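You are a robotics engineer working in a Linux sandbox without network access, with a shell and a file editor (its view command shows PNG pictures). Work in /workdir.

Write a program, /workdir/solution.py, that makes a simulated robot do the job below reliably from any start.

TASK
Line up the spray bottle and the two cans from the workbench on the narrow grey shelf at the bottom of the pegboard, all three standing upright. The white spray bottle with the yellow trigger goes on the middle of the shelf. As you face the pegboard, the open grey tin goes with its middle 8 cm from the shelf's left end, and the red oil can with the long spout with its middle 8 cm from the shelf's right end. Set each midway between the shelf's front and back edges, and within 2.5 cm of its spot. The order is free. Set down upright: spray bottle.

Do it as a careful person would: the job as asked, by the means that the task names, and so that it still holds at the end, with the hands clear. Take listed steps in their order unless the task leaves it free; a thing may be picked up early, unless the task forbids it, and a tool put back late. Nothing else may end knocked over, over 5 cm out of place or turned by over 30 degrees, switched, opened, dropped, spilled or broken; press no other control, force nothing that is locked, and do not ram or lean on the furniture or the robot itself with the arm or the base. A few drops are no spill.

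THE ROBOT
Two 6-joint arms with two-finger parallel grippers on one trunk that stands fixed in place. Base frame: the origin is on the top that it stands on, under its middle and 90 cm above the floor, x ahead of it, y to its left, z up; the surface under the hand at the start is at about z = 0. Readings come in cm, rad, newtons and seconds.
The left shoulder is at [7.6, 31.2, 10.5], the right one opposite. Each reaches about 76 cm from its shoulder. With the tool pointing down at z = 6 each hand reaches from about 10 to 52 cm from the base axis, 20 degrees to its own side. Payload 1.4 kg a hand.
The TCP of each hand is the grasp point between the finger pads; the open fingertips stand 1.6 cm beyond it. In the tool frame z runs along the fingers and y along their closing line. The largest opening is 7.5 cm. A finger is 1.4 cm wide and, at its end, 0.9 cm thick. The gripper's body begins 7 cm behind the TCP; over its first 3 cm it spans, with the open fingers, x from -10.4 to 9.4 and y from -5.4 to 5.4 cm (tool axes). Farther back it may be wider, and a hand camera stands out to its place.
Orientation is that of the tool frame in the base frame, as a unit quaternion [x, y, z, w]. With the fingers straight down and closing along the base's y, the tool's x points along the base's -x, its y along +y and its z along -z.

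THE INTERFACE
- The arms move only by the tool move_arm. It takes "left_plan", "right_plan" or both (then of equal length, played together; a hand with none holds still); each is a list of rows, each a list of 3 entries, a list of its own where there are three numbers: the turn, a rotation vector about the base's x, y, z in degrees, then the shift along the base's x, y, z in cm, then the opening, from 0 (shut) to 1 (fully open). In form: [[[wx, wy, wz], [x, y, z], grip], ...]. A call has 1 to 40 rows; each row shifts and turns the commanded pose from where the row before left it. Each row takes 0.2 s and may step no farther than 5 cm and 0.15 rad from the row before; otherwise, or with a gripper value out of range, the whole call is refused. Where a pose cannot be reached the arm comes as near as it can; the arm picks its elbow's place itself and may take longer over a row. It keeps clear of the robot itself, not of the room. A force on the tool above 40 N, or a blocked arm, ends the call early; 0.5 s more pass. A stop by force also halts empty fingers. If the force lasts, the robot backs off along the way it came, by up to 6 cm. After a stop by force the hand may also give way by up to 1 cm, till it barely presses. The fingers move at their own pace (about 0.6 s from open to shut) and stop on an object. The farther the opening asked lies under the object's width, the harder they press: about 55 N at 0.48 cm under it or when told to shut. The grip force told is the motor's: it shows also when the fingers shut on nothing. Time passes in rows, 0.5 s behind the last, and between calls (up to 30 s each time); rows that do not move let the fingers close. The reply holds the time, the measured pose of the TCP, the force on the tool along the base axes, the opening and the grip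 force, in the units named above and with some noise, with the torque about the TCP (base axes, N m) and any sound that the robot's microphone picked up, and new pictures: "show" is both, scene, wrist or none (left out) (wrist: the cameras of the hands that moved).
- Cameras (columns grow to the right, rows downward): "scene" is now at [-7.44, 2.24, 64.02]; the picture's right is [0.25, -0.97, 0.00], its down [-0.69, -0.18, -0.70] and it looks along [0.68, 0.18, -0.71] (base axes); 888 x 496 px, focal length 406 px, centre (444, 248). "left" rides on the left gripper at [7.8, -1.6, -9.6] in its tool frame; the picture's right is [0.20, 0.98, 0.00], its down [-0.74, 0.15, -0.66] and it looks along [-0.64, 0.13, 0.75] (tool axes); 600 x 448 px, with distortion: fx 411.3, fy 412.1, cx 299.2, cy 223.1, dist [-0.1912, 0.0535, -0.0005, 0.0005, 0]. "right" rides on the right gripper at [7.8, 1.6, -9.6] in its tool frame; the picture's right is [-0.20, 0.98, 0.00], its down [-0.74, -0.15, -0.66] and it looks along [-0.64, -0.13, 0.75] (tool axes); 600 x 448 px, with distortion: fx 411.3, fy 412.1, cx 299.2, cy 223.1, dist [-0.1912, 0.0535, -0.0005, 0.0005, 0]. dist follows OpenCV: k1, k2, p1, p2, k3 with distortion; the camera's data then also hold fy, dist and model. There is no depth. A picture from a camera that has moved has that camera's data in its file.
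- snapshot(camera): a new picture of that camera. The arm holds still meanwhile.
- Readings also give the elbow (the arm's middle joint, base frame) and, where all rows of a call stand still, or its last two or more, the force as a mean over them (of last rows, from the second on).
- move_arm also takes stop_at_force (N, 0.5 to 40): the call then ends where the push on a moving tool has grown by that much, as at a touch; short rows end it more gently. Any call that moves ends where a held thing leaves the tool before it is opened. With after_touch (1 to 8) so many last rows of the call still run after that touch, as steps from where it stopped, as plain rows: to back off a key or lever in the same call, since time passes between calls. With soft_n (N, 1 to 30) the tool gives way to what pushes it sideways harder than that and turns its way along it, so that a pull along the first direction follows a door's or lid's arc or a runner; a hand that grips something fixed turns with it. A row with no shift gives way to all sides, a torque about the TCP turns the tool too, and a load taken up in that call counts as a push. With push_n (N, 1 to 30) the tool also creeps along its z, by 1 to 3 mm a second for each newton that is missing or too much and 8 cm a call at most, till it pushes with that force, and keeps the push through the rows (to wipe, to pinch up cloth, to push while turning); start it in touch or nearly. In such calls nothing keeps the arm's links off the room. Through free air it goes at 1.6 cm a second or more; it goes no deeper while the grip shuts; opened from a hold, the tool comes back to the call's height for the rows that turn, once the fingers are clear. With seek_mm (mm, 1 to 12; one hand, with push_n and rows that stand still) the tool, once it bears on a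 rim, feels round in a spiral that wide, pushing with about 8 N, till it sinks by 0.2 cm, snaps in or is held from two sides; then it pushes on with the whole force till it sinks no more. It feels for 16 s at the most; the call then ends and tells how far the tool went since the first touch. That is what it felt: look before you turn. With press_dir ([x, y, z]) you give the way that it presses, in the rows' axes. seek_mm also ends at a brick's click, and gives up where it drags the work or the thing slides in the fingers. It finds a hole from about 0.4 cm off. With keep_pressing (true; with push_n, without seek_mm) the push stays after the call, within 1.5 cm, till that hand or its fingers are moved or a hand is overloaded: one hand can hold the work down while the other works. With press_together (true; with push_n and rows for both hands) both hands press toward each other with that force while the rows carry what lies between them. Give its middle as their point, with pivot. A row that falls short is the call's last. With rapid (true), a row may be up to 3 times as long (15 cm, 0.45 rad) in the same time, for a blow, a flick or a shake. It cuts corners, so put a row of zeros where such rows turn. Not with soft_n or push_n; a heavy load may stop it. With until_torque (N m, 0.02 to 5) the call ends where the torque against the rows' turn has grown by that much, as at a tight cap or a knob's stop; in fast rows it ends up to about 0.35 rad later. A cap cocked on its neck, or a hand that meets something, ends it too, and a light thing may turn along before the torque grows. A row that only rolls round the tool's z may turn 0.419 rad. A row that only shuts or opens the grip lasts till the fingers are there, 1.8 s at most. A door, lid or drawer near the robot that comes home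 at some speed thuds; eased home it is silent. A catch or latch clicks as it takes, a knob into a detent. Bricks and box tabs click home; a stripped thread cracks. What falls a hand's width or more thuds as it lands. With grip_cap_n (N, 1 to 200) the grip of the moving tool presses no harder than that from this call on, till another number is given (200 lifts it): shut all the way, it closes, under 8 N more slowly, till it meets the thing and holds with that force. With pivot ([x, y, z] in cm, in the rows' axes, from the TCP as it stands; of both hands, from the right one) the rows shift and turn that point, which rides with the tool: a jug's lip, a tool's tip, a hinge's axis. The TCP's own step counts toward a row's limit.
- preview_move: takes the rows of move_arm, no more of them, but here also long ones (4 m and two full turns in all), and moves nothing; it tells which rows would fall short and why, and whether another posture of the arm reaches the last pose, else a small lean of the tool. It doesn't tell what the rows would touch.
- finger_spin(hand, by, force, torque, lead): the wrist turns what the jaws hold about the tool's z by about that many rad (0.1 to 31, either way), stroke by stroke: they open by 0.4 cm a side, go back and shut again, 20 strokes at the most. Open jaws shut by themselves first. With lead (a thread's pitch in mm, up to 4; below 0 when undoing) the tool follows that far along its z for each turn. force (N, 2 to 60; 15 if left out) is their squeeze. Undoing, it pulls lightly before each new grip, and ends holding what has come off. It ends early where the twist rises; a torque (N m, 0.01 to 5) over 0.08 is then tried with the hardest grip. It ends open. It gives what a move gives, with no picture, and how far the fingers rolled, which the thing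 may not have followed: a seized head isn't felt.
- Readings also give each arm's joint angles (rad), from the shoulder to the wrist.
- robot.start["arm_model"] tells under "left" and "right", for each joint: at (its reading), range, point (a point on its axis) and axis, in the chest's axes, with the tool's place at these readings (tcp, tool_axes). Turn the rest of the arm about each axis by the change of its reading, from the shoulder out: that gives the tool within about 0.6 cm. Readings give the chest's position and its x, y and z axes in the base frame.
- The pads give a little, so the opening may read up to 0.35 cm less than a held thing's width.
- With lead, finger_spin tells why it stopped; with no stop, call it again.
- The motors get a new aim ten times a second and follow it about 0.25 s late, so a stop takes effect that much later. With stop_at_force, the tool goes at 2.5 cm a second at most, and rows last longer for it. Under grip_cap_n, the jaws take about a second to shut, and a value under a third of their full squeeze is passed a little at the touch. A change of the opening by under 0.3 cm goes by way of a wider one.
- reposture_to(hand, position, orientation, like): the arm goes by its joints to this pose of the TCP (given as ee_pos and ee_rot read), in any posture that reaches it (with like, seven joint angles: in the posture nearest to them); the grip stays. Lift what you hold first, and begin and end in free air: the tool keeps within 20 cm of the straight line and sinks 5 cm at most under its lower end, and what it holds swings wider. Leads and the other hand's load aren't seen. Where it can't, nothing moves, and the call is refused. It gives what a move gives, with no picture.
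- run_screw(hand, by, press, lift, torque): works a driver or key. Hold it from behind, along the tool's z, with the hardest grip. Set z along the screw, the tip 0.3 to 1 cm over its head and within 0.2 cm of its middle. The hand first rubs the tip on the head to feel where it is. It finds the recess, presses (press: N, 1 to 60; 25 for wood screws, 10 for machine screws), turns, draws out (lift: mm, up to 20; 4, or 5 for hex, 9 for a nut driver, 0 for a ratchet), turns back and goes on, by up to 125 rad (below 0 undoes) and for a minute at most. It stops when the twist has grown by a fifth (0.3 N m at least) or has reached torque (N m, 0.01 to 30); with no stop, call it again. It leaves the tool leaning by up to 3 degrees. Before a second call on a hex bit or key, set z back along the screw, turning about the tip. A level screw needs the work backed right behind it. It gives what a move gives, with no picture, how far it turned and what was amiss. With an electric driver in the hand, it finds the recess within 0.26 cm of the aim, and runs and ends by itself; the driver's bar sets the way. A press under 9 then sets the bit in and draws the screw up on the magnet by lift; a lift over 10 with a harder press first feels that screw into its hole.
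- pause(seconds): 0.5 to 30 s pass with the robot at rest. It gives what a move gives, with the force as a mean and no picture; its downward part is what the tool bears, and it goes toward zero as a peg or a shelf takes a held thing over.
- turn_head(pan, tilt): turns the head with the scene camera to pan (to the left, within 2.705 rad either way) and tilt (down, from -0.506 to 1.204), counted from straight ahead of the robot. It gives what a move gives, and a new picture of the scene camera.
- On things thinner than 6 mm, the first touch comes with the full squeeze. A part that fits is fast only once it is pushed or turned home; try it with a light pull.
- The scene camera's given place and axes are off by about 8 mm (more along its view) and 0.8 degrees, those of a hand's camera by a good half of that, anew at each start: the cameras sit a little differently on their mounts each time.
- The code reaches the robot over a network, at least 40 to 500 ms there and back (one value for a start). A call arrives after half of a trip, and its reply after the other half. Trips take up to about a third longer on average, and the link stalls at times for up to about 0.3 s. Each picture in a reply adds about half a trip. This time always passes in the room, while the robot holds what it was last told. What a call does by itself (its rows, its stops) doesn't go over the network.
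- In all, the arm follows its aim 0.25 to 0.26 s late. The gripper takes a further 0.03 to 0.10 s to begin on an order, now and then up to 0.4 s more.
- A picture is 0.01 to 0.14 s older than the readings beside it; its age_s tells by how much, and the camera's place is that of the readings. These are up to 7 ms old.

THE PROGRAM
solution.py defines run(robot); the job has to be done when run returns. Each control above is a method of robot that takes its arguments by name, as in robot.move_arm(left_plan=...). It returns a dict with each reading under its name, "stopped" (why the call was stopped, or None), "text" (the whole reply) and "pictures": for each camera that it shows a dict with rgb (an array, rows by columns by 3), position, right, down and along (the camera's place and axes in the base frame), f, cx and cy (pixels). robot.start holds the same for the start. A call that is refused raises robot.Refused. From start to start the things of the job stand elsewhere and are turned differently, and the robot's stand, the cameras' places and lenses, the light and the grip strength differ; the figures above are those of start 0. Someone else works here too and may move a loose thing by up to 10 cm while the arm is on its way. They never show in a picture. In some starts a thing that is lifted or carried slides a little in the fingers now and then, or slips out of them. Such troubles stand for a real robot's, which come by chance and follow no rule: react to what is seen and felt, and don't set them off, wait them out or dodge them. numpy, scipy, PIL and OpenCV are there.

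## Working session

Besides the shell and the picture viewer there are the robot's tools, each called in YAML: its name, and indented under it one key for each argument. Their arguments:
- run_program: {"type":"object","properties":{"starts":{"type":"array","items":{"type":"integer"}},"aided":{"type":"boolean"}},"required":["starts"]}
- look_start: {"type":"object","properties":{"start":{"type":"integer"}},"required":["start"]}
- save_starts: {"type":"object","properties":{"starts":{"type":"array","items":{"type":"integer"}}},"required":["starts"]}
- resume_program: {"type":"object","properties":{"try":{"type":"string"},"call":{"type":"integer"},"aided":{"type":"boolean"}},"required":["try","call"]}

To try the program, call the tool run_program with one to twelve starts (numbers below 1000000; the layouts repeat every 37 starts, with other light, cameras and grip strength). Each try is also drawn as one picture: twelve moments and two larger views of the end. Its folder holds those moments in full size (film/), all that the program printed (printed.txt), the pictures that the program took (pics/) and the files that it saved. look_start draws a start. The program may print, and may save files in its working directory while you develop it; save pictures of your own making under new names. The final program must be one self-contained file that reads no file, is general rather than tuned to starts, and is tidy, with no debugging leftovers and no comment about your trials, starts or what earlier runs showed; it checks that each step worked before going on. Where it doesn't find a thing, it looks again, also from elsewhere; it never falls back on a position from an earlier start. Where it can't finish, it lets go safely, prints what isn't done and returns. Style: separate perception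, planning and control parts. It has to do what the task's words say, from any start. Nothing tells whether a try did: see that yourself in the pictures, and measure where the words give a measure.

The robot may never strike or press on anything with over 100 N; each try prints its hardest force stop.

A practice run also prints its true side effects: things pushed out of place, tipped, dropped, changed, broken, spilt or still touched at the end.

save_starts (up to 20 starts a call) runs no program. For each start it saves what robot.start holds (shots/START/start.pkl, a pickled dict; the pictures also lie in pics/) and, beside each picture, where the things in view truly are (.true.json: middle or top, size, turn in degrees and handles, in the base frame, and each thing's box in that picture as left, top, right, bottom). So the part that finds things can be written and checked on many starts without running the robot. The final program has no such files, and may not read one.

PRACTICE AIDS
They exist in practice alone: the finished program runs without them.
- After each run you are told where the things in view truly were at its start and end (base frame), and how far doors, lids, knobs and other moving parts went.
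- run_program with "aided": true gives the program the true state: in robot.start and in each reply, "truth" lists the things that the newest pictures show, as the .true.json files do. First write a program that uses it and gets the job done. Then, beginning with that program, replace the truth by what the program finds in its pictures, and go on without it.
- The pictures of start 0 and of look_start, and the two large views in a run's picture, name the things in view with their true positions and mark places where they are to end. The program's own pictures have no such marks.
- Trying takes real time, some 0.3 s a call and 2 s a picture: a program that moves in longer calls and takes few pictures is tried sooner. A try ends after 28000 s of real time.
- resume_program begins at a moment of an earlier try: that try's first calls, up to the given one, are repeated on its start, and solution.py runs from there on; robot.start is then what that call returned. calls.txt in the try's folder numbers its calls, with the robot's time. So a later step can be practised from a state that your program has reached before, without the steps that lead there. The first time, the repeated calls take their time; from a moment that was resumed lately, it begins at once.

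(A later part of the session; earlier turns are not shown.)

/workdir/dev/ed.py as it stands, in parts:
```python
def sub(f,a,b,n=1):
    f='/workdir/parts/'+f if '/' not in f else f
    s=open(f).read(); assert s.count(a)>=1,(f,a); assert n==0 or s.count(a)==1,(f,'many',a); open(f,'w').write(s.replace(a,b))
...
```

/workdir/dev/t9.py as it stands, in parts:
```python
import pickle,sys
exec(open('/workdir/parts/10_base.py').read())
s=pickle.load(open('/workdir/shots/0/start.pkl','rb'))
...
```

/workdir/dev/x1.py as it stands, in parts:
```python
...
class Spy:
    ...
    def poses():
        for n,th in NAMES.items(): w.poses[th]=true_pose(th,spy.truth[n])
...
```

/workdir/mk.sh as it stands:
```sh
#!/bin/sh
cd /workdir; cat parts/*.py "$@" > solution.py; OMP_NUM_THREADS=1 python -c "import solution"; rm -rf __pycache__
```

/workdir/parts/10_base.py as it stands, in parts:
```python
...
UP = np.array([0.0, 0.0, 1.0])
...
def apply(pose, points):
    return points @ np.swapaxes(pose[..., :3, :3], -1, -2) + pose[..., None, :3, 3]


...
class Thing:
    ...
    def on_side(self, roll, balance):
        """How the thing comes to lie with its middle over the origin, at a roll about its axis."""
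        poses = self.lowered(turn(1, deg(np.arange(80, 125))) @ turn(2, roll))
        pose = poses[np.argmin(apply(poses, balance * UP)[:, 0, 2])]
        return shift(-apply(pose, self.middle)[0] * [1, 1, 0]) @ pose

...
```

```bash
cd /workdir/dev && ls; cat lg.py; cat z7.py; cat ed.py; cat sm.py; cat ex.sh; cat p1.py; ls ..
```

```text
bak
cam.py
chk.py
d1.py
e1.py
e2.py
e3.py
ed.py
ex.sh
f1.py
f2.py
g1.py
g2.py
h1.py
h2.py
h3.py
h4.py
kin.py
lat.py
lg.py
m0.py
m1.py
mont_.py
o1.py
p1.py
p2.py
p3.py
p4.py
q1.py
q2.py
q3.py
q4.py
q5.py
r1.py
r2.py
r3.py
rp.py
s1.py
s2.py
s3.py
s4.py
s5.py
s6.py
s7.py
s8.py
sag.py
sm.py
spy.py
t1.py
t2.py
t3.py
t4.py
t5.py
t6.py
t7.py
t8.py
t9.py
tin.py
v1.py
vis.py
w.py
x1.py
x2.py
z1.py
z2.py
z3.py
z4.py
z5.py
z6.py
z7.py
from w import *
from mont_ import mont
np.set_printoptions(suppress=True,precision=2,linewidth=200)
D=np.array([1,1,1,57.3,57.3,57.3]); BY={t.name:t for t in THINGS}; TN={x:n for n,x in NAMES.items()}
def load(name):
    L=pickle.load(open(f'/workdir/runs/{name}/log.pkl','rb')); F={c:sorted(glob.glob(f'/workdir/runs/{name}/pics/*_{c}.png')) for c in ('left','right','scene')}
    for e in L:
        for c,p in e['reply']['pictures'].items(): p['file']=F[c].pop(0) if F[c] else None
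    return L
def reading(name,e):
    r=dict(e['reply']); r['pictures']={c:dict(p,rgb=cv2.imread(p['file'])[...,::-1]) for c,p in r['pictures'].items()}
    return r
def world_at(L,e):
    w=World(L[0]['reply']); w.board=e['board']; w.mount=e['mount']; w.arm.error=e['error'].copy(); w.arm_covariance=e['cov'].copy(); w.poses={BY[n]:P for n,P in e['poses'].items()}
    return w
def show(v,gamma=0.7): return np.ascontiguousarray((255*(v.rgb/255)**gamma).astype(np.uint8)[...,::-1])
def dots(im,px,c=(0,255,0),r=1):
    for q in px:
        if np.abs(q).max()<5000: cv2.circle(im,tuple(q.round().astype(int).tolist()),r,c,-1)
def co(P):
    c=tool_coords(P); c[3:]=np.degrees(c[3:]); return c.round(1)
from lg import *
for th in THINGS:
    print(th.name,[(np.degrees(lean(P)).round(),apply(P,th.middle)[0,2].round(1)) for P in th.lying])
ims=[]
for name,ns in (('016_start29',(144,135)),('016_start32',(147,138))):
  L=load(name)
  for n in ns:
    e=[x for x in L if x['n']>=n and 'scene' in x['reply']['pictures']][0]; r=reading(name,e); w=world_at(L,e); g=w.head_gauge(r); w.poses.pop(BOTTLE,None)
    t=time.time(); s=w.search_standing(BOTTLE,[g]); t1=time.time(); f=w.search_lying(BOTTLE,[g])
    print(name,e['n'],'standing q%.2f s%.2f'%s[1:],'lying q%.2f s%.2f'%f[1:],'%.1f %.1f'%(t1-t,time.time()-t1),apply(f.pose,[[-.8,0,11.15]]),np.degrees(lean(f.pose)),f.pose[2,:3],e['truth']['degreaser spray bottle']['centre'])
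    im=show(g.view); o=outline(BOTTLE.parts,f.pose,g.view); c=g.view.project(apply(f.pose,BOTTLE.middle))[0]
    u,v=np.clip(c,[100,100],[788,396]).astype(int); im=cv2.resize(im[v-100:v+100,u-100:u+100],None,fx=2,fy=2); dots(im,(g.view.project(apply(f.pose,o.points))-[u-100,v-100])*2+.5); ims.append(im)
mont(ims,'/workdir/v/a.png',4,0.9)
def sub(f,a,b,n=1):
    f='/workdir/parts/'+f if '/' not in f else f
    s=open(f).read(); assert s.count(a)>=1,(f,a); assert n==0 or s.count(a)==1,(f,'many',a); open(f,'w').write(s.replace(a,b))
def between(f,a,b,new):
    f='/workdir/parts/'+f if '/' not in f else f
    s=open(f).read(); i=s.index(a); j=s.index(b,i) if b else len(s); open(f,'w').write(s[:i]+new+s[j:])
"""compact summary of runs"""
import sys,re,glob
from lg import *
for d in sorted(glob.glob(f'/workdir/runs/{sys.argv[1]}_start*'),key=lambda d:int(d.split('start')[1])):
    name=d.split('/')[-1]; txt=open(d+'/log.txt').read(); L=load(name); T=L[-1]['truth']; out=[]
    if 'pegboard shelf' in T:
        sh=np.array(T['pegboard shelf']['top'])
        for th in THINGS:
            t=T[TN[th]]; out.append('%s %s%s'%(th.name[:3],(np.array(t['centre'])-sh-[0,th.spot,th.height/2]).round(1)+0,' TILT %d'%t['tilt'] if t['tilt']>1 else ''))
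    print('#',name,'t%.0f'%L[-1]['reply']['t'],'n',len(L),*out)
    n=0; seq=[]
    for l in txt.split('\n'):
        m=re.match(r'(\d+) t',l)
        if m: n=int(m[1])
        if l.startswith('=='): 
            v=re.findall(r'\[(.*?)\]',l); a=v[0].split(); b=v[1].split(); seq.append('%d:%s z%.0f p%.0f%s'%(n,l[12:15],float(a[2]),float(a[5]),'' if float(b[2])>26 else ' STG'))
        if l.startswith('!!'): seq.append('[%d %s]'%(n,l[3:].replace('Looking again: the ','')[:42]))
        if m and re.search('sound|heard',l): seq.append('<%d %s>'%(n,l[l.index('F ['):][14:60]))
        if 'Traceback' in l: seq.append(txt[-300:])
    print('   ',*seq)
#!/bin/sh
# ex.sh RUN FROM TO : compact excerpt
awk -v a=$2 -v b=$3 '/^[0-9]+ t/{n=$1} n>=a&&n<=b' /workdir/runs/$1/log.txt | grep -v "hand_gauge\|fit_resting\|search" | sed 's/survey/sv/;s/travel/tr/;s/deliver/dl/;s/lead \[[^]]*\]//;s/  */ /g;s/ [0-9.]*s$//;s/sight_held/H/' | awk '/rows 1 (both|wrist|scene)/{printf "%s ",$1; next} /rows 3 \[/&&!/stopped/{next} {print}' | cut -c1-150
import time; t0=time.time()
from w import *
np.set_printoptions(suppress=True,precision=1,linewidth=200)
def co(P):
    c=tool_coords(P); c[3:]=np.degrees(c[3:]); return c
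def pinfo(space,path,load):
    if path is None: return 'NO ROUTE'
    L=np.vstack([np.linspace(a,b,20) for a,b in zip(path,path[1:])]); T=tool_pose(L)
    g=space.clearance(T,None if load is None else T@load)
    return 'n%d l%2.0f %.1f/%.1f/%.1f'%(len(path),np.linalg.norm(np.diff(path,axis=0)*METRIC,axis=1).sum(),g[0],g.min(),g[-1])
for i in (map(int,sys.argv[1:]) if sys.argv[1:] else range(37)):
    w,s=true_world(i); cur=w.arm.read_pose(s); todo=list(THINGS); home=look_poses(w)[0]
    sp=Space(w,7.5); print('start',i,pinfo(sp,plan_route(sp,cur,home),None))
    while todo:
        t0=time.time()
        pl=[p for p in (plan_transfer(w,t) for t in todo) if p]
        if not pl: pl=[p for p in (plan_transfer(w,t,True) for t in todo) if p]
        if not pl: print('   STUCK',[t.name for t in todo]); break
        p=min(pl,key=lambda p:p.cost); t1=time.time(); th=p.thing
        pick=w.poses[th]@p.grasp; op=opening_at(th,w.poses[th])
        sp=Space(w,op); ent=best_entries(Space(w,op,th),w.poses[th][None],pick[None])[0][0]; r1=plan_route(sp,home,ent); t2=time.time()
        sp2=Space(w,p.width,th); place=p.target@p.grasp
        r2=plan_route(sp2,standing_off(w,w.poses[th])@p.grasp,standing_off(w,p.target)@p.grasp,inverse(p.grasp)); t3=time.time()
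        w.poses[th]=p.target; op=opening_at(th,p.target); cur=best_entries(Space(w,op,th),p.target[None],place[None])[0][0]
        sp3=Space(w,op); r3=plan_route(sp3,cur,home)
        print(' %-4s%s %2.0f'%(th.name[:3],' ' if on_shelf(p.target) else 'STG',p.cost),co(pick)[[2,3,5]].round().astype(int),co(place)[3].round(),'|',pinfo(sp,r1,None),'|',pinfo(sp2,r2,inverse(p.grasp)),'|',pinfo(sp3,r3,None))
        if on_shelf(p.target): todo.remove(th)
dev
log.txt
mk.sh
mont.py
parts
pics
runs
shots
solution.py
start0
tab.py
v
```

```bash
cd /workdir/dev && cat > /tmp/e.py <<'EOF'
from ed import *
sub('10_base.py','pose = poses[np.argmin(apply(poses, balance * UP)[:, 0, 2])]','pose = poses[np.argmin(poses[:, 2] @ [0, 0, balance, 1])]')
EOF
PYTHONPATH=. python /tmp/e.py && cat w.py | head -50 && ../mk.sh && OMP_NUM_THREADS=1 python z7.py; ls ../runs/016_start29 ../runs/016_start32; ls ../runs | tail -30
```

```text
import pickle,sys,time,json,glob
import numpy as np
src=''.join(open(f).read() for f in sorted(glob.glob('/workdir/parts/[123]*.py')))
import os
with open('/tmp/lib_%d'%os.getpid(),'w') as _f: _f.write(src)
os.replace('/tmp/lib_%d'%os.getpid(),'/tmp/lib_.py'); sys.path.insert(0,'/tmp'); sys.dont_write_bytecode=True
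from lib_ import *
import lib_
NAMES={'nut tin':TIN,'degreaser spray bottle':BOTTLE,'oil can':OIL_CAN}
def truth(i):
    T={}
    for c in ['left','right','scene']:
        for t in json.load(open(f'/workdir/shots/{i}/pics/000_{c}.true.json'))['things']: T[t['name']]=t
    if 'pegboard shelf' not in T:
        s=T['bench scale']['centre']; T['pegboard shelf']={'top':[s[0]+5.4,s[1]+67,25.8]}
    return T
def true_pose(th,t):
    P=shift([t['centre'][0],t['centre'][1],t['foot_top_z'][0]])@turn(2,deg(t['yaw']))
    return P@shift([0.8,0,0]) if th is BOTTLE else P
def start(i): return pickle.load(open(f'/workdir/shots/{i}/start.pkl','rb'))
class W: pass
def true_world(i):
    s=start(i); T=truth(i); w=W(); w.arm=Arm(s,'left'); r=Arm(s,'right')
    c,rad=r.spheres(r.read_joints(s),7.5); w.idle_spheres=np.c_[c,rad]
    t=T['pegboard shelf']['top']; w.board=shift([t[0]+5,t[1],0])
    w.poses={th:true_pose(th,T[n]) for n,th in NAMES.items()}
    return w,s
grey tin [(np.float64(90.0), np.float64(4.3))]
spray bottle [(np.float64(90.0), np.float64(4.0)), (np.float64(90.0), np.float64(2.6)), (np.float64(85.0), np.float64(4.9)), (np.float64(90.0), np.float64(2.6))]
oil can [(np.float64(89.0), np.float64(4.0)), (np.float64(95.0), np.float64(3.1)), (np.float64(105.0), np.float64(1.6)), (np.float64(107.0), np.float64(1.4)), (np.float64(106.0), np.float64(1.5)), (np.float64(95.0), np.float64(3.1))]
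016_start29 144 standing q0.00 s0.00 lying q0.65 s1.00 1.9 16.8 [[31.67 39.05  2.49]] 94.06675063488413 [-0.03 -1.   -0.07] [32.1, 40.9, 1.8]
016_start29 136 standing q0.46 s0.33 lying q0.67 s0.67 2.1 16.2 [[31.62 39.89  2.58]] 94.56127738196747 [-0.09 -0.99 -0.08] [32.1, 40.9, 1.8]
016_start32 147 standing q0.50 s0.32 lying q0.78 s1.00 2.1 16.4 [[14.67 16.25  4.06]] 85.26697678338068 [ 1.   -0.01  0.08] [15.0, 16.1, 4.1]
016_start32 139 standing q0.00 s0.00 lying q0.78 s0.84 1.6 16.1 [[14.59 16.17  4.12]] 84.8836197356761 [1.   0.01 0.09] [15.0, 16.1, 4.1]
../runs/016_start29:
calls.txt
film
film.png
log.pkl
log.txt
pics
printed.txt
solution.py

../runs/016_start32:
calls.txt
film
film.png
log.pkl
log.txt
pics
printed.txt
solution.py
013_start3
013_start34
013_start6
014_start0
014_start13
015_start1
015_start11
015_start15
015_start17
015_start18
015_start19
015_start2
015_start20
015_start21
015_start4
015_start8
015_start9
016_start15
016_start21
016_start23
016_start24
016_start25
016_start26
016_start27
016_start29
016_start30
016_start31
016_start32
016_start9
017_start32
```

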